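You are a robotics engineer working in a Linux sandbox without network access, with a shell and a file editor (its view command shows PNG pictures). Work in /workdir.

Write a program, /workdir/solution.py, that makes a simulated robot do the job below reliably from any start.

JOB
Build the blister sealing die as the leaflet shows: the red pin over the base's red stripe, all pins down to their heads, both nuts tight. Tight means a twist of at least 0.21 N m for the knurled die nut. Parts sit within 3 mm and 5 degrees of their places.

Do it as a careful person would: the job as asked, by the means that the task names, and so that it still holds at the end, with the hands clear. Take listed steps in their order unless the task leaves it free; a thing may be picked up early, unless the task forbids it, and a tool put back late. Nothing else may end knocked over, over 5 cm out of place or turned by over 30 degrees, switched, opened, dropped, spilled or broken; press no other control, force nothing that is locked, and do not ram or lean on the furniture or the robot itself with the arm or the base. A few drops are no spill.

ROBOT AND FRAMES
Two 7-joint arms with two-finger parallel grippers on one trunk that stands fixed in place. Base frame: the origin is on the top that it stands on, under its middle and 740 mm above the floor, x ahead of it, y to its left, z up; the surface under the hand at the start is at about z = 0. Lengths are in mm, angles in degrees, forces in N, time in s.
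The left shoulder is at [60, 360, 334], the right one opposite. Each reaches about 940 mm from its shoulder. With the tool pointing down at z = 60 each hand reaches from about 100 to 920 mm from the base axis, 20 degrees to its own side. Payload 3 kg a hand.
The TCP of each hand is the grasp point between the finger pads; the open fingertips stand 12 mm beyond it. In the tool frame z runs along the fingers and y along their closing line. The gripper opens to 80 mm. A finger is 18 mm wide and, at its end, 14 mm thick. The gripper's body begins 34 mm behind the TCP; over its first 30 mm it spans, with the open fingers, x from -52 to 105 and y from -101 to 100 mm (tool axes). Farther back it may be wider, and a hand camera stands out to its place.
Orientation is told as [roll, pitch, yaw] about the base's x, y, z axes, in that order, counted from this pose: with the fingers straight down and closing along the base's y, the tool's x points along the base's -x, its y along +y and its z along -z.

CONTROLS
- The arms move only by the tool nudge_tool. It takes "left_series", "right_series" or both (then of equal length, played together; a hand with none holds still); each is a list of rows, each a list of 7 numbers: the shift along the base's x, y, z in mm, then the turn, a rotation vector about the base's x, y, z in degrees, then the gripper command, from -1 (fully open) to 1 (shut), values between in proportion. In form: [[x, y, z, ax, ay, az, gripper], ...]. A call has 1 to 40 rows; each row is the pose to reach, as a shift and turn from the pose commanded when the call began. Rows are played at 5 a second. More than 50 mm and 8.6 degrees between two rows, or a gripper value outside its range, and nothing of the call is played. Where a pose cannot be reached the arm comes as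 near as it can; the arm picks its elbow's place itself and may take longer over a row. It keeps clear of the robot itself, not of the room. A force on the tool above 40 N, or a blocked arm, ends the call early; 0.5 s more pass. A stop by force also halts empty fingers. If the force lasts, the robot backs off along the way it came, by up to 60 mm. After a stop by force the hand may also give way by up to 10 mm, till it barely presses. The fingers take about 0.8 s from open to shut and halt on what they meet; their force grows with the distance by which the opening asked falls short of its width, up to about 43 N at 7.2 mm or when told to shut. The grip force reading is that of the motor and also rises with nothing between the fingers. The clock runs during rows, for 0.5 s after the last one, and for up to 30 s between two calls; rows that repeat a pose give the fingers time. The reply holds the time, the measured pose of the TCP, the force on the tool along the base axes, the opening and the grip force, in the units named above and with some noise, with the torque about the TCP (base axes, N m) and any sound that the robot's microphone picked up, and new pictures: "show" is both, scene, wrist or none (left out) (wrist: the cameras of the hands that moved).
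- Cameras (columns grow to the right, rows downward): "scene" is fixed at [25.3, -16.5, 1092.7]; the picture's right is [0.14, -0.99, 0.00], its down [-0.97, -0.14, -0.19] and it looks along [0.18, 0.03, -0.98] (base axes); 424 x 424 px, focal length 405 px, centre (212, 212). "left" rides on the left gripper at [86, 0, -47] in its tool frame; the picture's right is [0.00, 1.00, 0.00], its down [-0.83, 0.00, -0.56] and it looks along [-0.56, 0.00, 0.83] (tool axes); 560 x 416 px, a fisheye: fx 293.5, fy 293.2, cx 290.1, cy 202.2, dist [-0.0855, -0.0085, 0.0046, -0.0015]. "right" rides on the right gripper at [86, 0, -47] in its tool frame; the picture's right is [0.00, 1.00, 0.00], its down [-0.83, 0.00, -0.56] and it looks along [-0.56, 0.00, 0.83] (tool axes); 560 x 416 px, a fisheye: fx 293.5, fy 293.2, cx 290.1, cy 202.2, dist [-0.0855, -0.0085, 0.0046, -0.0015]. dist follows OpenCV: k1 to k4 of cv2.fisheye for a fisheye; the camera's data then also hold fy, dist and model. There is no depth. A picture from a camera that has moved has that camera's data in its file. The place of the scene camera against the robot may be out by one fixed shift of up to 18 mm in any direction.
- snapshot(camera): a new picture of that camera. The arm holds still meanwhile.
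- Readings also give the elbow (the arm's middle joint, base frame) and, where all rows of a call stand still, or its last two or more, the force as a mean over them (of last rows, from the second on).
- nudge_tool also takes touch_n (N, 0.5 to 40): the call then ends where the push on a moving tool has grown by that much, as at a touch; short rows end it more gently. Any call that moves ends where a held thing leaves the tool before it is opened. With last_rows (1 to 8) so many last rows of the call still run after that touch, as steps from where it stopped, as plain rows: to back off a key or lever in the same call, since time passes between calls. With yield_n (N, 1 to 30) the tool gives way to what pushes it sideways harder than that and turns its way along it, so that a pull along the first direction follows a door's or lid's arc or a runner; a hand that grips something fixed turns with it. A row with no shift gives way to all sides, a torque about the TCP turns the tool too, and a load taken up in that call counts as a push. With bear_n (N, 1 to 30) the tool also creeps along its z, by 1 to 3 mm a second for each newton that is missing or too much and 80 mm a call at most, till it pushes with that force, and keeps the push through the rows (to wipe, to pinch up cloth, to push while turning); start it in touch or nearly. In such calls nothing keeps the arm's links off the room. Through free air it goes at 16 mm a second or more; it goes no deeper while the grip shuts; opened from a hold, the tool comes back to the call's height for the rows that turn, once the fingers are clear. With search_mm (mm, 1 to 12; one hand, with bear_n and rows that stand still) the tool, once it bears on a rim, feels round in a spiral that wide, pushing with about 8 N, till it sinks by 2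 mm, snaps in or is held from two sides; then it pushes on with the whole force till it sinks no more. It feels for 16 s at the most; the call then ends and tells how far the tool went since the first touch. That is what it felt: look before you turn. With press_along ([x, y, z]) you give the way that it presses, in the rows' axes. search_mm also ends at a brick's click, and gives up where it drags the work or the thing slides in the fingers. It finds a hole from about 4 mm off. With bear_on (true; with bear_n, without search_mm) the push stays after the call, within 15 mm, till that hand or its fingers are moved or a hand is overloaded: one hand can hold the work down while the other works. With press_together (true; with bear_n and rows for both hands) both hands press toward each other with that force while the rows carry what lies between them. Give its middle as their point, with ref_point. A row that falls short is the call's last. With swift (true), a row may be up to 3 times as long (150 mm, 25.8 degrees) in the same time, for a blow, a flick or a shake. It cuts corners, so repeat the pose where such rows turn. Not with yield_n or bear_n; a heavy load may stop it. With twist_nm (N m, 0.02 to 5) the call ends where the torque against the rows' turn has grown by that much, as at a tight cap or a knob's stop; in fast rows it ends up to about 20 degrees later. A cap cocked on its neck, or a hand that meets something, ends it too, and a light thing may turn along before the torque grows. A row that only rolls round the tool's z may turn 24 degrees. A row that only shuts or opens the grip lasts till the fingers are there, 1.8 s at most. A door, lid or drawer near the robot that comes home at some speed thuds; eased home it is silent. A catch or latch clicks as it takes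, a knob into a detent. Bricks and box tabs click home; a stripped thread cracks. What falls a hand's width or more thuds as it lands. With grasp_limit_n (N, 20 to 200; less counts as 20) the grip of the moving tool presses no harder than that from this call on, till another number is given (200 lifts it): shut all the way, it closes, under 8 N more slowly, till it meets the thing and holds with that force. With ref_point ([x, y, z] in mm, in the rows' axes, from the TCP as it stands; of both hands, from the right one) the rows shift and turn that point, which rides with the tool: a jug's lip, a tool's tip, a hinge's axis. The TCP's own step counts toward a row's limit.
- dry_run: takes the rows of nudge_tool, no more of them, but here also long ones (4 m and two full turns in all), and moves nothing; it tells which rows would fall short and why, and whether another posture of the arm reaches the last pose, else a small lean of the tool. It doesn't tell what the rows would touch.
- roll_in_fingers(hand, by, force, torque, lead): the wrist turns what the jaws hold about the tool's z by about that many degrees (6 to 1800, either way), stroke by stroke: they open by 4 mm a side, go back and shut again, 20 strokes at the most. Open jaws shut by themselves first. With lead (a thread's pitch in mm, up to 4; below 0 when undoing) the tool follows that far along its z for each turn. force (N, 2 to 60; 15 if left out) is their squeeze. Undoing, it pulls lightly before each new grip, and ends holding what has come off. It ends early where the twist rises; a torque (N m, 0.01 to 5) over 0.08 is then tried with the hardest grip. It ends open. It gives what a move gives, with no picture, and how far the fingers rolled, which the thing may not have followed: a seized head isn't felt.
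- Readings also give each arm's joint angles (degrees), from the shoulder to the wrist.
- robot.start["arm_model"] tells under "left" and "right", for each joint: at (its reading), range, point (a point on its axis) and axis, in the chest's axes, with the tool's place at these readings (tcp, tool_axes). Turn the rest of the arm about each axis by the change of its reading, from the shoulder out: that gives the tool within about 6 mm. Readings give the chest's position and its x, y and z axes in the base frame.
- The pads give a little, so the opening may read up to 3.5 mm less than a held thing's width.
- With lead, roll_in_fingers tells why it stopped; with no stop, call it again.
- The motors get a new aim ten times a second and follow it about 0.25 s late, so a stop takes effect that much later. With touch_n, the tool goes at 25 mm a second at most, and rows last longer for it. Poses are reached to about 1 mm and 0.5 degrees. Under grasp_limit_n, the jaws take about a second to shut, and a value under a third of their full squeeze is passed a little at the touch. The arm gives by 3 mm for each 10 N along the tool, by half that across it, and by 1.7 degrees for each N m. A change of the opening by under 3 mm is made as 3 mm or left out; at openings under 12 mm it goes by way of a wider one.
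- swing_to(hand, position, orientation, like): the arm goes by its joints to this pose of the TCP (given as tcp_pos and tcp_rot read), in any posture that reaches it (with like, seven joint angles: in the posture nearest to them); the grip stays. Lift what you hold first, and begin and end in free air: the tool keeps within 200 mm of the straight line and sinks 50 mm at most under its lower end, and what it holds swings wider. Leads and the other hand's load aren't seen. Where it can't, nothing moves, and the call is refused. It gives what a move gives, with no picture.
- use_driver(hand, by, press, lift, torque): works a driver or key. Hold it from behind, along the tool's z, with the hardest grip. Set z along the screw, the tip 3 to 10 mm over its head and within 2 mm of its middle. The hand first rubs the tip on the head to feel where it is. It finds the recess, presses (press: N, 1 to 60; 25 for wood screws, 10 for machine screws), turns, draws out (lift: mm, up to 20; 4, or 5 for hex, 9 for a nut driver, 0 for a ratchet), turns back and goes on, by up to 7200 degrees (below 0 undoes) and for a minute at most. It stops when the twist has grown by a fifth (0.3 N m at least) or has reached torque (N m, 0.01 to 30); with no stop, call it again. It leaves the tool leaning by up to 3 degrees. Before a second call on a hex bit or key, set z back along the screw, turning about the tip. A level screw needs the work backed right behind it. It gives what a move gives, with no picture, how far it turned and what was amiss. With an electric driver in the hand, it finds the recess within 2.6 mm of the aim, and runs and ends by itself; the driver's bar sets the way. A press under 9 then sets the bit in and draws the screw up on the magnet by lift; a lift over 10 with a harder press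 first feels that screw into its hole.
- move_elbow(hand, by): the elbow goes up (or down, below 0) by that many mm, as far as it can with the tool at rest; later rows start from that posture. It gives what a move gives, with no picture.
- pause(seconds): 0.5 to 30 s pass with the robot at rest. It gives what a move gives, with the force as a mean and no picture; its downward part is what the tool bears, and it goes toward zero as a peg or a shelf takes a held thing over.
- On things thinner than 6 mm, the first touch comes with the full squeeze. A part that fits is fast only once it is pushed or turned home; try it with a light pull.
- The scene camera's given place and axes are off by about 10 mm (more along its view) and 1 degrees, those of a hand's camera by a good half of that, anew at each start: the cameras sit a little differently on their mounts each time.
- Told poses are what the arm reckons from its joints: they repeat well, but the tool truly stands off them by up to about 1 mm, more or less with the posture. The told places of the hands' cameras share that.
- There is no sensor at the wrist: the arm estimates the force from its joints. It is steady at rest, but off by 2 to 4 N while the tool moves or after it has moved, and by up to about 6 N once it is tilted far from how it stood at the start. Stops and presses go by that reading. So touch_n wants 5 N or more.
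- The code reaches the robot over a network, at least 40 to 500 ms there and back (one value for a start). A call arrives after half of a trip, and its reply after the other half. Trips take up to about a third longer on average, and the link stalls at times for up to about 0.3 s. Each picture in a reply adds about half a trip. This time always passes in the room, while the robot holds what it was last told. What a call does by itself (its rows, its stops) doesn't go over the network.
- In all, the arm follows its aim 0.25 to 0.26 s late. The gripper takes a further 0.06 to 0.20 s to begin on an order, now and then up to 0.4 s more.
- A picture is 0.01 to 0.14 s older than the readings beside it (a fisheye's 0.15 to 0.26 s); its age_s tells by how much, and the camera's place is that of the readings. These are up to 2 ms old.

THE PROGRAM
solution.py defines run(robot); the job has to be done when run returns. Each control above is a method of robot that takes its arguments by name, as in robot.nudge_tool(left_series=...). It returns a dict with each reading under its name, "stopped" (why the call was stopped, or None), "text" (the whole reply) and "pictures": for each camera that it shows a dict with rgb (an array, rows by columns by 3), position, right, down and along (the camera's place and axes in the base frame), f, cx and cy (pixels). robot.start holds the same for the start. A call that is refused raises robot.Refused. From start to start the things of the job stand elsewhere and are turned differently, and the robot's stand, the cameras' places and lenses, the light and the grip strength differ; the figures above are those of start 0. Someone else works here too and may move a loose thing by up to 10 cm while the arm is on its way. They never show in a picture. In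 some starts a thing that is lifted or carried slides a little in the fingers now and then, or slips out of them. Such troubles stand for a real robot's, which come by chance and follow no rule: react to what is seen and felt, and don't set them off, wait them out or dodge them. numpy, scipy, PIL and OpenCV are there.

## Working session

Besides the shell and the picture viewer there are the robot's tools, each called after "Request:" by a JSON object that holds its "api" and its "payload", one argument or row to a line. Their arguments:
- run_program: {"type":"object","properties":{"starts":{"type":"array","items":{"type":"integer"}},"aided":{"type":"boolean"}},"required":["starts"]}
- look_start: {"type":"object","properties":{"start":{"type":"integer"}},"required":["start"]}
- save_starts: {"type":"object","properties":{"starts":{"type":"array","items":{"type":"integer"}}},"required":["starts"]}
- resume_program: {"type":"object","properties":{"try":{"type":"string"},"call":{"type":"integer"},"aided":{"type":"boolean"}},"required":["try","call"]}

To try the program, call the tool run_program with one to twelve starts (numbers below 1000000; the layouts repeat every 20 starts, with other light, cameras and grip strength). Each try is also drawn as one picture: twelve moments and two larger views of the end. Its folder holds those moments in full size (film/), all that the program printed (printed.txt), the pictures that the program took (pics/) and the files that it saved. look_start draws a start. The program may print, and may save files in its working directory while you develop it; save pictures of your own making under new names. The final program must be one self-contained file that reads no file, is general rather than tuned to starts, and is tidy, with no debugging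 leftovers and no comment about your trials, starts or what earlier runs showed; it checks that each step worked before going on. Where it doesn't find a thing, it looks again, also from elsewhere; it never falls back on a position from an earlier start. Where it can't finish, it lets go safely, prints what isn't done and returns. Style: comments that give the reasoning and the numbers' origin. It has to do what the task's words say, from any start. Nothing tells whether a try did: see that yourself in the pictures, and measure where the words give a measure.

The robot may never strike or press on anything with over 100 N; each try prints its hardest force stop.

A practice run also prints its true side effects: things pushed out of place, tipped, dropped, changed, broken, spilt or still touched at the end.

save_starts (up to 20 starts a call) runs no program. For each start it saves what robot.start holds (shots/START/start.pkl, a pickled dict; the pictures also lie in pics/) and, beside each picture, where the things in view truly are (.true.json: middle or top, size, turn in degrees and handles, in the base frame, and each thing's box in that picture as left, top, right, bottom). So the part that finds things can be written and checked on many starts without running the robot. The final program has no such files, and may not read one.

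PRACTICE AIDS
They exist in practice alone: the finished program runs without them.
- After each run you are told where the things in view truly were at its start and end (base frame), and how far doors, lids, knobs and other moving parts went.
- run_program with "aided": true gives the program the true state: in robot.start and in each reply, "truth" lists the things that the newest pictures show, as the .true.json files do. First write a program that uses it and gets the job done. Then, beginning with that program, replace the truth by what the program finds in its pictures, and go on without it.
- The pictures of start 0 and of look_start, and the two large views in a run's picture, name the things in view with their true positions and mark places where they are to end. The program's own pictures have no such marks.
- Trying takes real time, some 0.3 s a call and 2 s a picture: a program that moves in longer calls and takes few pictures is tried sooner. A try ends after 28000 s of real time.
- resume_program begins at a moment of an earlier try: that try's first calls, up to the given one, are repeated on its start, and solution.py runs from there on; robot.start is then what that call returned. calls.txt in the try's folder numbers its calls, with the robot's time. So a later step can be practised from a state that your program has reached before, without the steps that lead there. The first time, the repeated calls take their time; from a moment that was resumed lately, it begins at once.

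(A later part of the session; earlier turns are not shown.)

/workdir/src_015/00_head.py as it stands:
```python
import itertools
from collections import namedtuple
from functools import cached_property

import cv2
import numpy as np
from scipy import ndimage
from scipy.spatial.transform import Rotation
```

```bash
cd /workdir && ls && wc -l src/*.py && cat devconf.py && ls runs | tail -30
```

```text
camlib.py
dev.py
devconf.py
devtools.py
ed.py
exp.py
exp_probe.py
exp_torque.py
kin0.py
lg.sh
lib0.py
log.txt
mech.py
mk.sh
mont.py
pics
runs
rv.py
shots
solution.py
src
src_015
start0
t1.py
t2.py
t3.py
t4.py
t5.py
t6.py
t7.py
t8.py
t9.py
th.py
tl.py
tplan.py
ts.py
ts.sh
tse.py
tslab.py
v
views.pkl
   11 src/00_head.py
   90 src/10_geom.py
  172 src/20_view.py
  206 src/30_shapes.py
   18 src/40_calib.py
   60 src/42_room.py
  250 src/44_find.py
  262 src/50_hand.py
  204 src/60_plan.py
  535 src/70_job.py
 1808 total

DROP_P={'all':0.45}; MAX_DROPS=6; TIGHTEN=False; DEV_SETBACKS=8; SEED=1; RESUME=None
015_start12
015_start16
015_start17
015_start19
015_start2
015_start3
015_start5
015_start6
015_start8
015_start9
016_start12
017_start10
017_start11
017_start12
017_start13
017_start15
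017_start19
017_start2
017_start8
018_start10
019_start0
019_start1
019_start12
019_start13
019_start14
019_start15
019_start18
019_start4
019_start5
019_start7
```

```bash
cd /workdir && cat src/00_head.py src/10_geom.py src/20_view.py src/30_shapes.py
```

```text
import contextlib
import itertools
import re
from collections import namedtuple
from functools import cached_property

import cv2
import numpy as np
from scipy import ndimage
from scipy.spatial.transform import Rotation

# ------------------------------------------------------------------ geometry

UP = np.array([0.0, 0.0, 1.0])
TOOL_DOWN = np.diag([-1.0, 1.0, -1.0])     # the tool's axes at roll = pitch = yaw = 0


def vec(*parts):
    return np.hstack(parts).astype(float)


def unit(v):
    v = np.asarray(v, float)
    return v / np.maximum(np.linalg.norm(v, axis=-1, keepdims=True), 1e-9)


def length(v):
    return float(np.linalg.norm(v))


def turn(axis, degrees):
    return Rotation.from_rotvec(unit(axis) * np.radians(degrees)).as_matrix()


def turn_between(a, b):
    """Rotation vector (degrees, base axes) that takes orientation a to orientation b."""
    return Rotation.from_matrix(b @ a.T).as_rotvec(degrees=True)


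def angle(a, b):
    return float(np.degrees(np.arccos(np.clip(unit(a) @ unit(b), -1, 1))))


def shortest_turn(a, b):
    """The smallest rotation that takes direction a to direction b."""
    axis = np.cross(a, b)
    if length(axis) < 1e-6:
        axis = np.cross(a, [0.3, 0.9, 0.1])
    return turn(axis, angle(a, b))


def tool(yaw=0.0, pitch=0.0, roll=0.0):
    return Rotation.from_euler("xyz", [roll, pitch, yaw], degrees=True).as_matrix() @ TOOL_DOWN


def bearing(v):
    return float(np.degrees(np.arctan2(v[1], v[0])))


class Pose:
    """A rigid placement: position p and axes R."""

    def __init__(self, p, R=None):
        self.p = np.array(p, float)
        self.R = np.eye(3) if R is None else np.array(R, float)

    def __matmul__(self, other):
        return Pose(self.R @ other.p + self.p, self.R @ other.R)

    def inverse(self):
        return Pose(-self.R.T @ self.p, self.R.T)

    def apply(self, points):
        return np.asarray(points, float) @ self.R.T + self.p

    def local(self, points):
        return (np.asarray(points, float) - self.p) @ self.R

    def shifted(self, shift):
        return Pose(self.p + shift, self.R)

    def raised(self, dz):
        return self.shifted(dz * UP)

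    def nudged(self, six):
        """Shifted by six[:3] and turned about its own origin by six[3:] (degrees, base axes)."""
        return Pose(self.p + six[:3], Rotation.from_rotvec(six[3:], degrees=True).as_matrix() @ self.R)

    @property
    def axis(self):
        return self.R[:, 2]

    @property
    def tilt(self):
        return angle(self.axis, UP)


def box_corners(low, high):
    return np.array(list(itertools.product(*zip(low, high))), float)


# ------------------------------------------------------------------ pictures

TIP = 12.5          # the fingertips beyond the TCP (12 by the data sheet, plus the pads' rim)
TABLE_TINT = np.array([-0.27, -0.19, 4.8])      # the green top, before a camera's cast of up to 0.07


class View:
    """A hand camera's picture, with the camera's place corrected by its hand's calibration."""

    def __init__(self, picture, tool_pose, opening, mount_error):
        self.rgb = np.asarray(picture["rgb"])
        self.image = cv2.GaussianBlur(self.rgb.astype(np.float32), (0, 0), 0.6)
        axes = np.column_stack([picture["right"], picture["down"], picture["along"]])
        self.told = Pose(picture["position"], Rotation.from_matrix(axes).as_matrix())
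        self.focal = vec(picture["f"], picture.get("fy", picture["f"]))
        self.centre = vec(picture["cx"], picture["cy"])
        self.dist = np.asarray(picture["dist"], float)
        self.tool, self.opening = tool_pose, opening
        self._likeness = None, None
        self.correct(mount_error)

    def correct(self, mount_error):
        self.camera = self.told @ Pose(np.zeros(3)).nudged(mount_error)
        for stale in ("free", "edges", "roundness"):
            self.__dict__.pop(stale, None)

    def _bend(self, theta):
        k, t2 = self.dist, theta * theta
        return 1 + t2 * (k[0] + t2 * (k[1] + t2 * (k[2] + t2 * k[3])))

    def project(self, points, camera=None):
        d = (camera or self.camera).local(points)
        r = np.hypot(d[..., 0], d[..., 1]) + 1e-9
        theta = np.minimum(np.arctan2(r, d[..., 2]), 1.45)     # past the lens's rim in any case
        return d[..., :2] * (theta * self._bend(theta) / r)[..., None] * self.focal + self.centre

    @cached_property
    def free(self):
        """Mask of the pixels that show the room: not the lens's dark rim, the palm or the fingers."""
        mask = np.zeros(self.rgb.shape[:2], np.uint8)
        cv2.circle(mask, tuple(int(c) for c in self.centre), int(0.94 * self.focal[0]), 1, -1)
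        palm = np.array([[24, y, -33] for y in range(-110, 111, 10)], float)
        edge = self.project(self.tool.apply(palm))
        cv2.fillPoly(mask, [np.int32(np.vstack([edge, [[900, 900], [-300, 900]]]))], 0)
        for side in (-1, 1):
            y = self.opening / 2
            for low, high in (((-10, y - 0.5, -9), (10, y + 15.5, TIP + 1)),
                              ((-12, y + 5, -36), (12, y + 29, -7))):
                corners = self.project(self.tool.apply(box_corners(low, high) * [1, side, 1]))
                cv2.fillConvexPoly(mask, cv2.convexHull(np.int32(corners)), 0)
        return cv2.erode(mask, np.ones((5, 5), np.uint8), borderValue=0)

    def sees(self, pixels):
        return sample(self.free, pixels, cv2.INTER_NEAREST) > 0

    @cached_property
    def tints(self):
        """log R/G, log B/G and log brightness, less the table's: free of colour cast and exposure."""
        logs = np.log(self.image + 6)       # the offset keeps the grain of black things from counting as colour
        tints = np.dstack([logs[..., 0] - logs[..., 1], logs[..., 2] - logs[..., 1], logs.mean(2)])
        some, table = tints[::4, ::4][self.free[::4, ::4] > 0], TABLE_TINT
        for _ in range(3):
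            alike = some[np.linalg.norm(some[:, :2] - table[:2], axis=1) < 0.12]
            if len(alike) > 200:
                table = np.median(alike, 0)
        return tints - np.float32(table)

    def likeness(self, kind):
        """How like the kind's colour each pixel is, from 0 to 1."""
        if self._likeness[0] is not kind:
            off = np.square(np.square((self.tints - np.float32(kind.tint)) / np.float32(kind.spread)))
            self._likeness = kind, np.exp(-0.5 * (off @ np.ones(3, np.float32)))
        return self._likeness[1]

    @cached_property
    def edges(self):
        """Each pixel's edge direction as a doubled-angle vector, of length near 1 on a clear edge."""
        image = 16 * np.sqrt(self.image)       # the root lifts the edges of dark things
        dx, dy = (cv2.Sobel(image, -1, *order) / 8 for order in ((1, 0), (0, 1)))
        xx, yy, xy = ((a * b).sum(2) for a, b in ((dx, dx), (dy, dy), (dx, dy)))
        return np.float32(np.dstack([xx - yy, 2 * xy]) * (self.free / (xx + yy + 36))[..., None])

    @cached_property
    def roundness(self):
        """High where edges of all directions lie close together, as round a small part."""
        amount, net = (cv2.GaussianBlur(np.float32(e), (0, 0), 7) for e in (np.linalg.norm(self.edges, axis=2), self.edges))
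        return amount - np.linalg.norm(net, axis=2)


def sample(image, pixels, mode=cv2.INTER_LINEAR):
    """The image's values at an array of (column, row) places; zero outside."""
    pixels = np.asarray(pixels, np.float32)
    flat = pixels.reshape(-1, 2)
    padded = np.vstack([flat, np.zeros((1000 - len(flat) % 1000, 2), np.float32)])    # remap limits the sides
    values = cv2.remap(image, padded.reshape(-1, 1000, 2), None, mode)
    return values.reshape(len(padded), -1)[:len(flat)].reshape(pixels.shape[:-1] + image.shape[2:])


def edge_strength(view, pixels, normals, offsets):
    """Colour change per pixel across each outline point, at even offsets along its normal."""
    step = offsets[1] - offsets[0]
    span = np.r_[offsets[0] - step, offsets, offsets[-1] + step]
    along = normals[:, ::-1] * [1, -1]
    line = pixels[:, None] + normals[:, None] * span[None, :, None]
    colour = sum(sample(view.image, line + s * along[:, None]) for s in (-0.8, 0, 0.8)) / 3
    return np.linalg.norm(colour[:, 2:] - colour[:, :-2], axis=2) / (2 * step)


def outline_in(view, shape, pose):
    """The shape's outline points that are in view: points (shape's frame), pixels, normals."""
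    points, tangents = shape.outline(pose.local(view.camera.p))
    pixels = view.project(pose.apply(points))
    along = unit(view.project(pose.apply(points + 0.2 * tangents)) - pixels)
    seen = view.sees(pixels)
    return points[seen], pixels[seen], (along[:, ::-1] * [1, -1])[seen]


def match_edges(view, shape, pose, reach):
    """For each outline point, the best colour edge within reach pixels across it."""
    points, pixels, normals = outline_in(view, shape, pose)
    offsets = np.arange(-reach - 0.5, reach + 0.6, 0.5)
    strength = edge_strength(view, pixels, normals, offsets)
    inner = strength[:, 1:-1]
    peak = (inner >= strength[:, :-2]) & (inner > strength[:, 2:])
    # The root keeps a glint nearby from outbidding a fainter edge at the expected place.
    merit = peak * np.sqrt(inner) * np.exp(-0.5 * (offsets[1:-1] / (0.8 * reach)) ** 2)
    best = merit.argmax(1) + 1
    rows = np.arange(len(points))
    before, top, after = (strength[rows, best + k] for k in (-1, 0, 1))
    shift = offsets[best] + 0.25 * (before - after) / np.minimum(before - 2 * top + after, -1e-6)
    weight = (merit.max(1, initial=0) > 0) * np.clip((top - 2.0) / 8.0, 0, 1)     # grain gives about 2
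    return points, pixels + normals * np.clip(shift, -reach, reach)[:, None], normals, weight


def robust_solve(residuals, start, spread, weight, scale):
    """Gauss-Newton with Cauchy weights; spread is each unknown's prior about zero (0 holds it)."""
    x, free = np.array(start, float), np.flatnonzero(spread)
    for _ in range(3):
        r = residuals(x)
        J = np.column_stack([(residuals(x + 0.01 * np.eye(len(x))[i]) - r) / 0.01 for i in free])
        # Neighbouring outline points err together, so each counts as good to a whole pixel.
        w = weight / (1 + (r / scale) ** 2)
        prior = 1 / spread[free] ** 2
        x[free] -= np.linalg.solve(J.T @ (J * w[:, None]) + np.diag(prior), J.T @ (w * r) + prior * x[free])
    return x


def refine(views, shape, pose, spread, reaches=(4, 2.5, 1.5, 1.5), axes=np.eye(3)):
    """Fit the shape's outline to the views; gives the pose and the share of it that lies on edges.

    spread tells how far it may shift along, and turn about, these axes through its middle."""
    spread, x = np.array(spread, float), np.zeros(6)
    centred, back = pose @ Pose(shape.middle), Pose(-shape.middle)

    def moved(six):
        return centred.nudged(vec(axes @ six[:3], axes @ six[3:])) @ back

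    for reach in reaches:
        matches = [match_edges(v, shape, moved(x), reach) for v in views]
        weight = np.concatenate([m[3] for m in matches])
        if len(weight) < 12:
            return pose, 0.0

        def residuals(six):
            trial = moved(six)
            return np.concatenate([((v.project(trial.apply(points)) - target) * normals).sum(1)
                                   for v, (points, target, normals, _) in zip(views, matches)])

        x = robust_solve(residuals, x, spread, weight, 0.3 * reach)
    return moved(x), float(np.mean(np.sqrt(weight) * (np.abs(residuals(x)) < 0.8)))


# ------------------------------------------------------------------ the parts' shapes
# Plates and base: x runs along the part toward the red pin's end, y across, z = 0 on the top face.

def rectangle(half_x, half_y, centre=(0, 0), step=4.0):
    """Points round a rectangle, clear of its corners, and their outward normals."""
    points, normals = [], []
    for n in ((1, 0), (-1, 0), (0, 1), (0, -1)):
        out, run = (half_x, half_y) if n[0] else (half_y, half_x)
        for s in np.linspace(2 - run, run - 2, max(2, int(2 * run / step))):
            points.append(vec(centre, 0) + out * vec(n, 0) + s * vec(-n[1], n[0], 0))
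            normals.append(vec(n, 0))
    return np.array(points), np.array(normals)


def circle(count):
    a = np.arange(count) * 2 * np.pi / count
    return np.column_stack([np.cos(a), np.sin(a), np.zeros(count)])


def shell(low, high, step):
    """Points on the faces of a box."""
    sides = [np.linspace(a, b, int(np.ceil((b - a) / step)) + 1) for a, b in zip(low, high)]
    points = np.array(list(itertools.product(*sides)))
    return points[((points == low) | (points == high)).any(1)]


class Slab:
    """A flat thing: the edges of its top face, and its bulk as (half length, half width, top) blocks."""

    middle = np.zeros(3)

    def __init__(self, rims, blocks, prints=()):
        edges = rims + list(prints)
        self.points, self.normals = (np.vstack([edge[k] for edge in edges]) for k in (0, 1))
        self.printed = np.arange(len(self.points)) >= sum(len(p) for p, _ in rims)
        self.blocks, self.half = blocks, np.array(blocks[0][:2])
        self.skin = rectangle(*(self.half - 8), step=20)[0]       # where its colour shows
        self.bulk = shell(vec(-self.half, -10), vec(self.half, 0), 15)

    def outline(self, eye):
        # Where the wall below a rim shows, rim and wall are alike in colour; those rims are left out.
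        keep = self.printed | ((unit(eye - self.points) * self.normals).sum(1) < 0.03)
        return self.points[keep], np.cross(UP, self.normals[keep])

    def tops(self, pose, x, y):
        """The height of the thing over these places; later blocks replace earlier ones."""
        plane = pose.p[2] - ((x - pose.p[0]) * pose.axis[0] + (y - pose.p[1]) * pose.axis[1]) / pose.axis[2]
        local = np.abs(pose.local(np.dstack([x, y, plane])))
        tops = np.full(x.shape, -np.inf)
        for half_x, half_y, top in self.blocks:
            tops[(local[..., 0] <= half_x) & (local[..., 1] <= half_y)] = top
        return plane + tops


class Tent(Slab):
    """The leaflet, from the middle of its foot: x along the foot, y away from the reader."""

    HALF, LEAN, HEIGHT, DEPTH = 210.0, 141.0, 265.0, 200.0

    def __init__(self):
        run, rise = np.arange(-206, 207, 6.0)[:, None], np.arange(0.02, 0.9, 0.02)[:, None]
        slope = vec(0, self.LEAN, self.HEIGHT)
        lines = [(run * [1, 0, 0], vec(1, 0, 0))] + [(rise * slope + [s * self.HALF, 0, 0], unit(slope)) for s in (-1, 1)]
        self.points = np.vstack([p for p, _ in lines])
        self.tangents = np.vstack([np.tile(t, (len(p), 1)) for p, t in lines])
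        self.half = vec(self.HALF, self.DEPTH)

    def outline(self, eye):
        return self.points, self.tangents

    def tops(self, pose, x, y):
        along, back, _ = pose.local(np.dstack([x, y, 0 * x])).transpose(2, 0, 1)
        margin = 5      # paper may bow
        inside = (np.abs(along) < self.HALF + margin) & (back > -margin) & (back < self.DEPTH + margin)
        return np.where(inside, np.minimum((back + margin) / self.LEAN, 1) * (self.HEIGHT + margin), -np.inf)


# All sizes were measured in rectified hand-camera pictures and checked by touch.
BASE_TOP, STAND_TOP, TRAY_TOP, RACK_TOP = 12.0, 16.0, 12.0, 30.0
STUD_X, STRIPE_X = 118.0, 70.8
BRASS_HOLES = [(-40.0, 44.0), (40.0, 44.0), (0.0, -44.0)]
RED_HOLE = (72.0, 0.0)
STUD_HOLES = [(-STUD_X, 0.0), (STUD_X, 0.0)]
HOLE_R = 4.5
PLATE_HALF, WINDOW_HALF = (135.0, 56.0), (60.0, 19.0)
WEB_Y = (PLATE_HALF[1] + WINDOW_HALF[1]) / 2


def plate_shape():
    window, inward = rectangle(*WINDOW_HALF, step=3.0)
    ring = circle(24)
    holes = [(vec(c, 0) + HOLE_R * ring, -ring) for c in BRASS_HOLES + STUD_HOLES + [RED_HOLE]]
    return Slab([rectangle(*PLATE_HALF), (window, -inward)] + holes, [(*PLATE_HALF, 0), (*WINDOW_HALF, -np.inf)])


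PLATE = plate_shape()
BASE = Slab([rectangle(139.3, 59.3)], [(140, 60, 0), (165, 13, 0)], [rectangle(8, 50, (STRIPE_X, 0))])
STAND = Slab([rectangle(99, 51)], [(99, 51, 0), (86, 52, -13)])
TRAY = Slab([rectangle(120, 40)], [(120, 40, 0), (115, 36, -8)])
RACK = Slab([rectangle(88, 16)], [(89, 17, 0)])
LEAFLET = Tent()


class Turned:
    """A part of round section: its profile as (height, radius) from foot to top, and its bore."""

    def __init__(self, profile, bore=0.0):
        self.z, self.r = np.array(profile, float).T
        self.bore = bore
        self.height, self.radius = self.z[-1], self.r.max()
        self.half, self.middle = vec(self.height, self.radius), self.height / 2 * UP
        self.skin = np.vstack([circle(6) * 0.65 * self.radius + share * self.height * UP for share in (0.65, 0.9)])
        self.bulk = np.vstack([circle(8) * r + z * UP for z, r in profile])
        slope = unit(np.column_stack([np.diff(self.z), -np.diff(self.r)]))
        self.faces = np.vstack([[0, -1], slope, [0, 1]])      # outward (radial, axial) normals

    def outline(self, eye):
        ring = circle(int(16 + 3 * self.radius))
        around = np.cross(UP, ring)
        points, tangents = [], []
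        for k, (z, r) in enumerate(zip(self.z, self.r)):
            rim = ring * r + z * UP
            facing = [((ring * nr + nz * UP) * (eye - rim)).sum(1) > 0 for nr, nz in self.faces[k:k + 2]]
            keep = facing[0] != facing[1]
            if k in (0, len(self.z) - 1) and facing[k > 0][0] and self.bore:      # an end face shows
                keep[:] = True
                points.append(ring[::2] * self.bore + z * UP)
                tangents.append(around[::2])
            points.append(rim[keep])
            tangents.append(around[keep])
        for k, (nr, nz) in enumerate(self.faces[1:-1]):
            cosine = (self.r[k] * nr - nz * (eye[2] - self.z[k])) / max(nr * np.hypot(*eye[:2]), 1e-6)
            if abs(cosine) < 1:
                share = np.arange(0.5, self.z[k + 1] - self.z[k], 1.0)[:, None] / (self.z[k + 1] - self.z[k])
                for side in (-1, 1):
                    a = np.arctan2(eye[1], eye[0]) + side * np.arccos(cosine)
                    out = np.array([np.cos(a), np.sin(a), 0])
                    low, high = (out * self.r[i] + self.z[i] * UP for i in (k, k + 1))
                    points.append(low + share * (high - low))
                    tangents.append(unit(high - low) + 0 * share)
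        points, tangents = np.vstack(points), np.vstack(tangents)
        # Leave out what the part itself hides.
        way = points[:, None] + unit(eye - points)[:, None] * np.arange(1.0, 28, 2.0)[:, None]
        inside = np.hypot(way[..., 0], way[..., 1]) < np.interp(way[..., 2], self.z, self.r, 0, 0) - 0.15
        keep = ~inside.any(1)
        return points[keep], tangents[keep]

    def resting(self, axis):
        """Its pose with the axis so, its middle over the origin and its lowest point at z = 0."""
        axis = unit(axis)
        lowest = (self.z * axis[2] - self.r * np.hypot(*axis[:2])).min()
        return Pose(vec(-axis[:2] * self.height / 2, -lowest), shortest_turn(UP, axis))

    def tops(self, pose, x, y):
        tops = np.full(x.shape, -np.inf)
        for z in np.linspace(self.z[0], self.height, 9):
            centre, r = pose.apply(z * UP), np.interp(z, self.z, self.r)
            near = np.hypot(x - centre[0], y - centre[1]) <= r + 0.5
            tops[near] = np.maximum(tops[near], centre[2] + r * np.hypot(*pose.axis[:2]))
        return tops


PIN = Turned([(0, 2.0), (4.5, 3.8), (18, 3.8), (18.01, 6.0), (33.5, 6.0), (36, 4.5)])
SPACER = Turned([(0, 11.0), (28, 11.0)], bore=5.3)
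NUT = Turned([(0, 9.0), (4.5, 9.0), (4.51, 15.0), (16, 15.0)], bore=4.05)
STUD = Turned([(0, 4.0), (53, 4.0), (54, 3.0)])


class Kind:
    """A sort of thing: its shape, and its tint (see View.tints) with the spread that light gives it."""

    def __init__(self, name, shape, tint=None, spread=(0.1, 0.1, 0.5)):
        self.name, self.shape, self.tint, self.spread = name, shape, tint, np.array(spread)


class Part(Kind):
    """A kind that is handled: the jaws take it across this width, on the band between two heights of its
    axis (of a plate: of the web beside its window), with the TCP at the height hold if there is room."""

    def __init__(self, name, shape, tint, spread, width, band, hold):
        super().__init__(name, shape, tint, spread)
        self.width, self.band, self.hold = width, band, hold

    def span(self, held):
        """Its size between the jaws when held so; a turned part that is hemmed in may be taken by its ends."""
        return self.shape.height if end_on(held) else self.width


def end_on(held):
    return abs(held.axis[1]) > 0.9


BLUE_BASE = Kind("base", BASE, (0.0, 0.42, 0.1), (0.16, 0.16, 0.9))
GREY_TRAY = Kind("tray", TRAY, (0.26, 0.19, -0.45), (0.1, 0.1, 0.55))
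WHITE_RACK = Kind("rack", RACK, (0.28, 0.15, 0.55), (0.1, 0.1, 0.4))
PAPER = Kind("leaflet", LEAFLET, (0.3, 0.12, 0.4), (0.13, 0.13, 0.45))
WOODEN_STAND, STEEL_STUD = Kind("stand", STAND), Kind("stud", STUD)
# The holds leave the fingertips just above what the seated part rests on.
CAVITY_PLATE = Part("cavity plate", PLATE, (0.56, 0.0, -0.15), (0.2, 0.16, 0.8), 37, (-10, 0), 0.5)
GASKET = Part("gasket", PLATE, (0.75, -0.3, 0.1), (0.17, 0.14, 0.8), 37, (-5, 0), 6)
DIE_SPACER = Part("spacer", SPACER, (0.26, 0.17, 0.0), (0.14, 0.13, 1.0), 22, (0, 28), 26)
DIE_NUT = Part("nut", NUT, (0.27, 0.21, -1.4), (0.16, 0.16, 0.8), 30, (4.5, 16), 16)
BRASS_PIN = Part("brass pin", PIN, (0.37, -0.43, -0.25), (0.19, 0.19, 1.1), 12, (18.5, 34), 33.5)
RED_PIN = Part("red pin", PIN, (1.25, 0.08, -0.35), (0.45, 0.22, 1.1), 12, (18.5, 34), 33.5)
```

```bash
cd /workdir && cat src/40_calib.py src/42_room.py src/44_find.py
```

```text
def calibrate(views, base):
    """The camera's error on its mount (shift, turn) and the base's pose, from views all round it."""
    spread = vec([6] * 3, [0.7] * 3, 20, 20, 1.0, 0, 0, 5)     # mount errors as the data sheet tells
    x = np.zeros(12)
    for reach in (18, 12, 8, 5, 3, 2, 1.5):
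        for view in views:
            view.correct(x[:6])
        matches = [match_edges(v, BASE, base.nudged(x[6:]), reach) for v in views]

        def residuals(x):
            pose, error = base.nudged(x[6:]), Pose(np.zeros(3)).nudged(x[:6])
            return np.concatenate([((v.project(pose.apply(points), v.told @ error) - target) * normals).sum(1)
                                   for v, (points, target, normals, _) in zip(views, matches)])

        x = robust_solve(residuals, x, spread, np.concatenate([m[3] for m in matches]), 0.3 * reach)
    return x[:6], base.nudged(x[6:]), float(np.mean(np.abs(residuals(x)) < 0.8))


# ------------------------------------------------------------------ the room as a height map

class Thing:
    def __init__(self, kind, pose):
        self.kind, self.pose = kind, pose

    @property
    def middle(self):
        return self.pose.apply(self.kind.shape.middle)


def grid_over(low, high, step):
    return np.meshgrid(np.arange(low[0], high[0], step), np.arange(low[1], high[1], step), indexing="ij")


def placed(points, poses):
    """The points of a rigid thing at each of these poses."""
    axes, origins = np.float32([pose.R.T for pose in poses]), np.float32([pose.p for pose in poses])
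    return np.float32(points) @ axes + origins[:, None]


class Heights:
    """The top of these things over the table, in cells of 2 mm. Whatever is clear of it can rise straight up."""

    LOW, HIGH, STEP = vec(-100, -800), vec(900, 800), 2.0
    X, Y = grid_over(LOW, HIGH, STEP)

    def __init__(self, things, least=0.0):
        self.z = np.full(self.X.shape, least, np.float32)
        self._grown = {0: self.z}
        for thing in things:
            reach = length(thing.kind.shape.half) + 20
            (a, b), (c, d) = (self.cells(thing.pose.p + s * reach) for s in (-1, 1))
            part = np.s_[a:c + 1, b:d + 1]
            self.z[part] = np.maximum(self.z[part], thing.kind.shape.tops(thing.pose, self.X[part], self.Y[part]))

    def cells(self, points):
        cells = np.rint((points[..., :2] - np.float32(self.LOW)) / self.STEP).astype(np.int32)
        return tuple(np.clip(cells[..., k], 0, self.z.shape[k] - 1) for k in (0, 1))

    def under(self, points, margin=0):
        """The greatest height within the margin round each point."""
        if margin not in self._grown:
            size = 2 * int(margin / self.STEP) + 1
            self._grown[margin] = cv2.dilate(self.z, cv2.getStructuringElement(cv2.MORPH_ELLIPSE, (size, size)))
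        return self._grown[margin][self.cells(points)]

    def gaps(self, clouds, margin=0):
        """How far each cloud of points may sink before it touches; below zero, how far it must rise."""
        return (clouds[..., 2] - self.under(clouds, margin)).min(-1)

    def shows(self, eye, points):
        """Which of the points can be seen from the eye."""
        shown = np.ones(points.shape[:-1], bool)
        for share in np.linspace(0.2, 0.9, 14) ** 2:
            way = points + share * (eye - points)
            shown &= way[..., 2] > self.under(way) - 2
        return shown


# ------------------------------------------------------------------ finding things in pictures

WORK_LOW, WORK_HIGH = (-30, -750), (720, 700)       # where the arms can work


def vantage(view, points):
    """How good the view is for these points: the nearer and the steeper, the better."""
    sight = view.camera.p - points
    distance = np.linalg.norm(sight, axis=-1)
    return (sight[..., 2] / distance) ** 2 * 300 / distance


def best_views(views, point, count):
    seeing = [view for view in views if view.sees(view.project(point[None]))[0]] or views
    return sorted(seeing, key=lambda view: -vantage(view, point))[:count]


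class Plan:
    """The level plane at height z, pieced together from pictures: each place mostly from its best view."""

    STEP = 4.0

    def __init__(self, views, z, heights, draped=False):
        x, y = grid_over(WORK_LOW, WORK_HIGH, self.STEP)
        self.views, self.points = views, np.dstack([x, y, z + 0 * x])
        if draped:
            self.points[..., 2] = np.clip(heights.under(self.points) + 8, z, 70)
        self.pixels = [np.float32(view.project(self.points)) for view in views]
        weights = np.float32([view.sees(pixels) * heights.shows(view.camera.p, self.points)
                              * vantage(view, self.points) ** 4 for view, pixels in zip(views, self.pixels)])
        self.weights = weights / (weights.sum(0) + 1e-7)

    def of(self, measure):
        return np.float32(sum(weight * sample(measure(view), pixels)
                              for view, pixels, weight in zip(self.views, self.pixels, self.weights)))


def rough_slabs(views, kind, z, heights, half, yaws):
    """For each yaw, the best place for a rectangle of the kind's colour with another colour round it:
    (score, pose), best first."""
    step, rim = Plan.STEP, 14.0
    plan = Plan(views, z, heights)
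    like = plan.of(lambda view: view.likeness(kind))
    reach = step * np.ceil(length(half + rim) / step)
    x, y = grid_over((-reach, -reach), (reach + 1, reach + 1), step)
    found = []
    for yaw in yaws:
        local = Pose(np.zeros(3), turn(UP, yaw)).local(np.dstack([x, y, 0 * x]))[..., :2]
        outside = (np.abs(local) - half).max(-1)
        inner, ring = outside < 0, (outside > 0) & (outside < rim)
        if kind is PAPER:       # the strip at its foot goes on toward the back
            ring &= local[..., 1] < 0
        score = cv2.filter2D(like, -1, np.float32(inner / inner.sum() - ring / ring.sum()),
                             borderType=cv2.BORDER_CONSTANT)
        cell = np.unravel_index(score.argmax(), score.shape)
        found.append((float(score[cell]), Pose(plan.points[cell], turn(UP, yaw))))
    return sorted(found, key=lambda entry: -entry[0])


WIDE_REACHES = (12, 8, 5, 3, 2, 1.5)


def find_leaflet(views):
    """The leaflet, which faces the robot: its pose or None. Its white foot gives guesses, its edges decide."""
    half = vec(Tent.HALF, 30)
    feet = [pose @ Pose([0, -half[1], 0]) for _, pose in
            rough_slabs(views, PAPER, 0, Heights([]), half, range(-135, -44, 3))[:8]]
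    fits = [refine(views, LEAFLET, foot, (15, 15, 0, 0, 0, 4), (20, 15) + WIDE_REACHES) for foot in feet]
    pose, quality = max(fits, key=lambda fit: fit[1])
    return pose if quality > 0.48 else None


def both_ways(pose):
    return [pose, pose @ Pose(np.zeros(3), turn(UP, 180))]


def find_slab(views, kind, z, heights, least_quality=0.25):
    """A flat thing whose top is at z: its pose or None. In full view its edges fit with 0.55 or more."""
    score, pose = rough_slabs(views, kind, z, heights, kind.shape.half, range(-180, 0, 3))[0]
    fits = [refine(best_views(views, pose.p, 3), kind.shape, way, (10, 10, 0, 0, 0, 3), WIDE_REACHES)
            for way in both_ways(pose)]
    pose, quality = max(fits, key=lambda fit: fit[1])
    return pose if score > 0.4 and quality > least_quality else None


def find_base(views, heights):
    """The die's base, with its x toward the red stripe: its pose or None."""
    def redness(pose):
        stripe = pose.apply([[STRIPE_X, y, 0] for y in range(-40, 41, 10)])
        return sum(sample(view.likeness(RED_PIN), view.project(stripe)).sum() for view in views)

    pose = find_slab(views, BLUE_BASE, BASE_TOP, heights)
    return pose and max(both_ways(pose), key=redness)


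def find_plate(views, kind, heights):
    """A plate on its stand, or wherever and however tilted it has come to lie: its pose or None."""
    _, rough = rough_slabs(views, kind, STAND_TOP - kind.band[0], heights, PLATE.half, range(-180, 0, 3))[0]
    views = best_views(views, rough.p, 4)
    score, pose = fit_plate(views, kind, rough)
    if score < 0.7:
        x, y, z = np.meshgrid(*2 * [np.arange(-30, 31, 6)], np.arange(5, 70, 12) - rough.p[2])
        shifts, guesses = np.column_stack([x.ravel(), y.ravel(), z.ravel()]), []
        for angles in itertools.product(range(-40, 41, 10), range(-24, 25, 8), (-6, 0, 6)):
            tilted = rough @ Pose(np.zeros(3), Rotation.from_euler("xyz", angles, degrees=True).as_matrix())
            scores = sum(face_score(view, kind, tilted, shifts) for view in views)
            guesses.append((scores.max(), tilted.shifted(shifts[scores.argmax()])))
        guesses.sort(key=lambda guess: -guess[0])
        score, pose = best_of([(score, pose)] + [fit_plate(views, kind, guess) for _, guess in guesses[:6]])
    return pose if score > 0.35 else None


def near_any(thing, others):
    reach = thing.kind.shape.half[1] + 12
    return any(other.kind is thing.kind and length((other.middle - thing.middle)[:2]) < reach for other in others)


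def postures(shape):
    """The directions of the axis in which a turned part may rest: upright, lying, leaning, upside down."""
    axes = [UP] + list(circle(16)) + list(circle(10) + 1.2 * UP) + [-UP]
    return [UP] + list(circle(12)[:6]) if shape is SPACER else axes


def project_shifted(view, places, shifts):
    """The places' pixels for each of these small shifts."""
    start = view.project(places)
    slopes = np.array([view.project(places + step) - start for step in np.eye(3)])
    return np.float32(start) + np.tensordot(np.float32(shifts), np.float32(slopes), 1)


def colour_share(view, kind, places, shifts):
    """For each shift of the places, how much of the kind's colour the picture has there."""
    pixels = project_shifted(view, places, shifts)
    seen = view.sees(pixels)
    return (sample(view.likeness(kind), pixels) * seen).sum(1) / np.maximum(seen.sum(1), 1)


def face_score(view, kind, pose, shifts):
    """For each shift of a plate, how well its colour fills its face and ends at its rims."""
    inside, outside = (np.vstack([rectangle(*np.add(PLATE_HALF, off), step=25)[0],
                                  rectangle(*np.subtract(WINDOW_HALF, off), step=25)[0]]) for off in (-6, 8))
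    return colour_share(view, kind, pose.apply(inside), shifts) - colour_share(view, kind, pose.apply(outside), shifts)


def outline_score(view, kind, pose, shifts):
    """For each shift of the pose, how well outline and colour fit the picture (0 to 1)."""
    points, _, normals = outline_in(view, kind.shape, pose)
    if len(points) < 20:
        return np.zeros(len(shifts))
    doubled = np.column_stack([normals[:, 0] ** 2 - normals[:, 1] ** 2, 2 * normals[:, 0] * normals[:, 1]])
    edges = sample(view.edges, project_shifted(view, pose.apply(points), shifts))
    edge = edges.reshape(len(shifts), -1) @ np.float32(doubled).ravel() / len(points)
    return np.maximum(edge, 0) * (0.2 + 0.8 * colour_share(view, kind, pose.apply(kind.shape.skin), shifts))


def agreed_score(views, kind, pose, shifts=np.zeros((1, 3))):
    """The mean of the two best views' scores: two must agree, while a third may have the part hidden."""
    return np.sort([outline_score(view, kind, pose, shifts) for view in views], 0)[-2:].mean(0)


def scored_fit(views, kind, pose, spread, **options):
    pose, quality = refine(views, kind.shape, pose, spread, **options)
    return float(np.sqrt(agreed_score(views, kind, pose)[0] * quality)), pose


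def best_of(scored):
    return max(scored, key=lambda entry: entry[0])


def fit_turned(views, kind, floor, centre, radius, step, guesses=()):
    """The part of this kind near the centre, in whatever posture it rests: (score, pose)."""
    x, y = grid_over((-radius, -radius), (radius + 0.1, radius + 0.1), step)
    places = np.column_stack([x.ravel() + centre[0], y.ravel() + centre[1], 0 * x.ravel()])
    places[:, 2] = floor.under(places)
    anchor = vec(centre[:2], np.median(places[:, 2]))
    rough = []
    for axis in postures(kind.shape):
        pose = kind.shape.resting(axis).shifted(anchor)
        scores = agreed_score(views, kind, pose, places - anchor)
        rough.append((scores.max(), pose.shifted(places[scores.argmax()] - anchor)))
    upright, others = rough[0][1], [pose for _, pose in sorted(rough[1:], key=lambda entry: -entry[0])[:2]]
    fits = []
    for pose in [upright, *others, *guesses]:
        spread = (3, 3, 0.7, 0, 0, 0) if abs(pose.axis[2]) > 0.999 else (3, 3, 2, 12, 12, 12)
        score, pose = scored_fit(views, kind, pose, spread)
        fits.append((score * (1 if pose.tilt < 0.1 else 0.88), pose))       # upright is by far the likeliest
    return best_of(fits)


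def fit_plate(views, kind, guess):
    """The plate near this pose, either way round: (score, pose)."""
    return best_of(scored_fit(views, kind, way, (8, 8, 5, 3, 3, 3), reaches=WIDE_REACHES) for way in both_ways(guess))


def fit_held(view, kind, held):
    """The part's pose in the fingers, where it can only have slid along the pads and turned between them."""
    axes, expected = view.tool.R, view.tool @ held
    if kind.shape is PLATE and expected.local(view.camera.p)[2] < 12:       # seen edge-on, it tells nothing
        return held
    x, y, z = np.meshgrid(np.arange(-12, 12.1), np.arange(-1.5, 1.6, 0.75), np.arange(-12, 12.1))
    slides = np.column_stack([x.ravel(), y.ravel(), z.ravel()])      # across the pads, by the tool's own error
    small = slides[np.abs(slides).max(1) < 2] @ axes.T
    pose = expected.shifted(small[outline_score(view, kind, expected, small).argmax()])
    still = scored_fit([view], kind, pose, (1, 0.4, 1, 0.3, 1.5, 0.3), axes=axes)
    rough = []
    for swing in np.arange(-10, 10.1) * (1.5 if kind.shape is PLATE else 3):
        pose = view.tool @ Pose(np.zeros(3), turn([0, 1, 0], swing)) @ held
        # One view tells depth poorly, so of poses that look alike the least slide is taken.
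        scores = outline_score(view, kind, pose, slides @ axes.T) / (1 + (slides ** 2).sum(1) / 300 + (swing / 35) ** 2)
        rough.append((scores.max(), pose.shifted(axes @ slides[scores.argmax()])))
    slid = scored_fit([view], kind, best_of(rough)[1], (3, 0.4, 3, 0.3, 4, 0.3), axes=axes)
    if slid[0] > max(1.15 * still[0], 0.4):
        return view.tool.inverse() @ slid[1]
    # Without a slide, the picture and the reckoning from the grasp are about equally good.
    return between(held, view.tool.inverse() @ still[1], 0.5) if still[0] > 0.4 else held


def fit_seated(views, kind, seat, depth):
    """The part on its stud or in its hole, at the seat or up to depth above it: (score, pose)."""
    x, y, z = np.meshgrid(*2 * [np.arange(-1.6, 1.7, 0.8)], np.arange(-1, depth + 0.1))     # the fits have play
    shifts = np.column_stack([x.ravel(), y.ravel(), z.ravel()])
    scores = agreed_score(views, kind, seat, shifts) * np.where(shifts[:, 2] > 1, 0.85, 1)
    pose = seat.shifted(shifts[scores.argmax()])
    if kind.shape is PLATE:
        return scored_fit(views, kind, pose, (2, 2, 4, 2, 2, 1), reaches=WIDE_REACHES)
    return scored_fit(views, kind, pose, (0.5, 0.5, 1.5, 1, 1, 0))


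def find_turned(plan, kind, floor, searched):
    """Where parts of the kind may be, within the plan's searched cells: (score, thing), best first."""
    def promise(view):
        like, radius = view.likeness(kind), kind.shape.radius * view.focal[0] / view.camera.p[2]
        spot, around = (cv2.GaussianBlur(like, (0, 0), size * radius) for size in (0.6, 2.7))
        return view.roundness * (spot - 0.6 * around)

    level = plan.of(promise) * searched
    peaks = np.argwhere((level == ndimage.maximum_filter(level, 7)) & (level > 0.004))
    found = []
    for i, j in sorted(peaks, key=lambda p: -level[tuple(p)])[:12]:
        centre = plan.points[i, j]
        seeing = [v for v in plan.views if floor.shows(v.camera.p, vec(centre[:2], floor.under(centre) + 20))]
        score, pose = fit_turned(best_views(seeing or plan.views, centre, 3), kind, floor, centre, 18, 2.0)
        found.append((score, Thing(kind, pose)))
    kept = []
    for score, thing in sorted(found, key=lambda f: -f[0]):
        if score > 0.22 and not near_any(thing, [other for _, other in kept]):
            kept.append((score, thing))
    return kept
```

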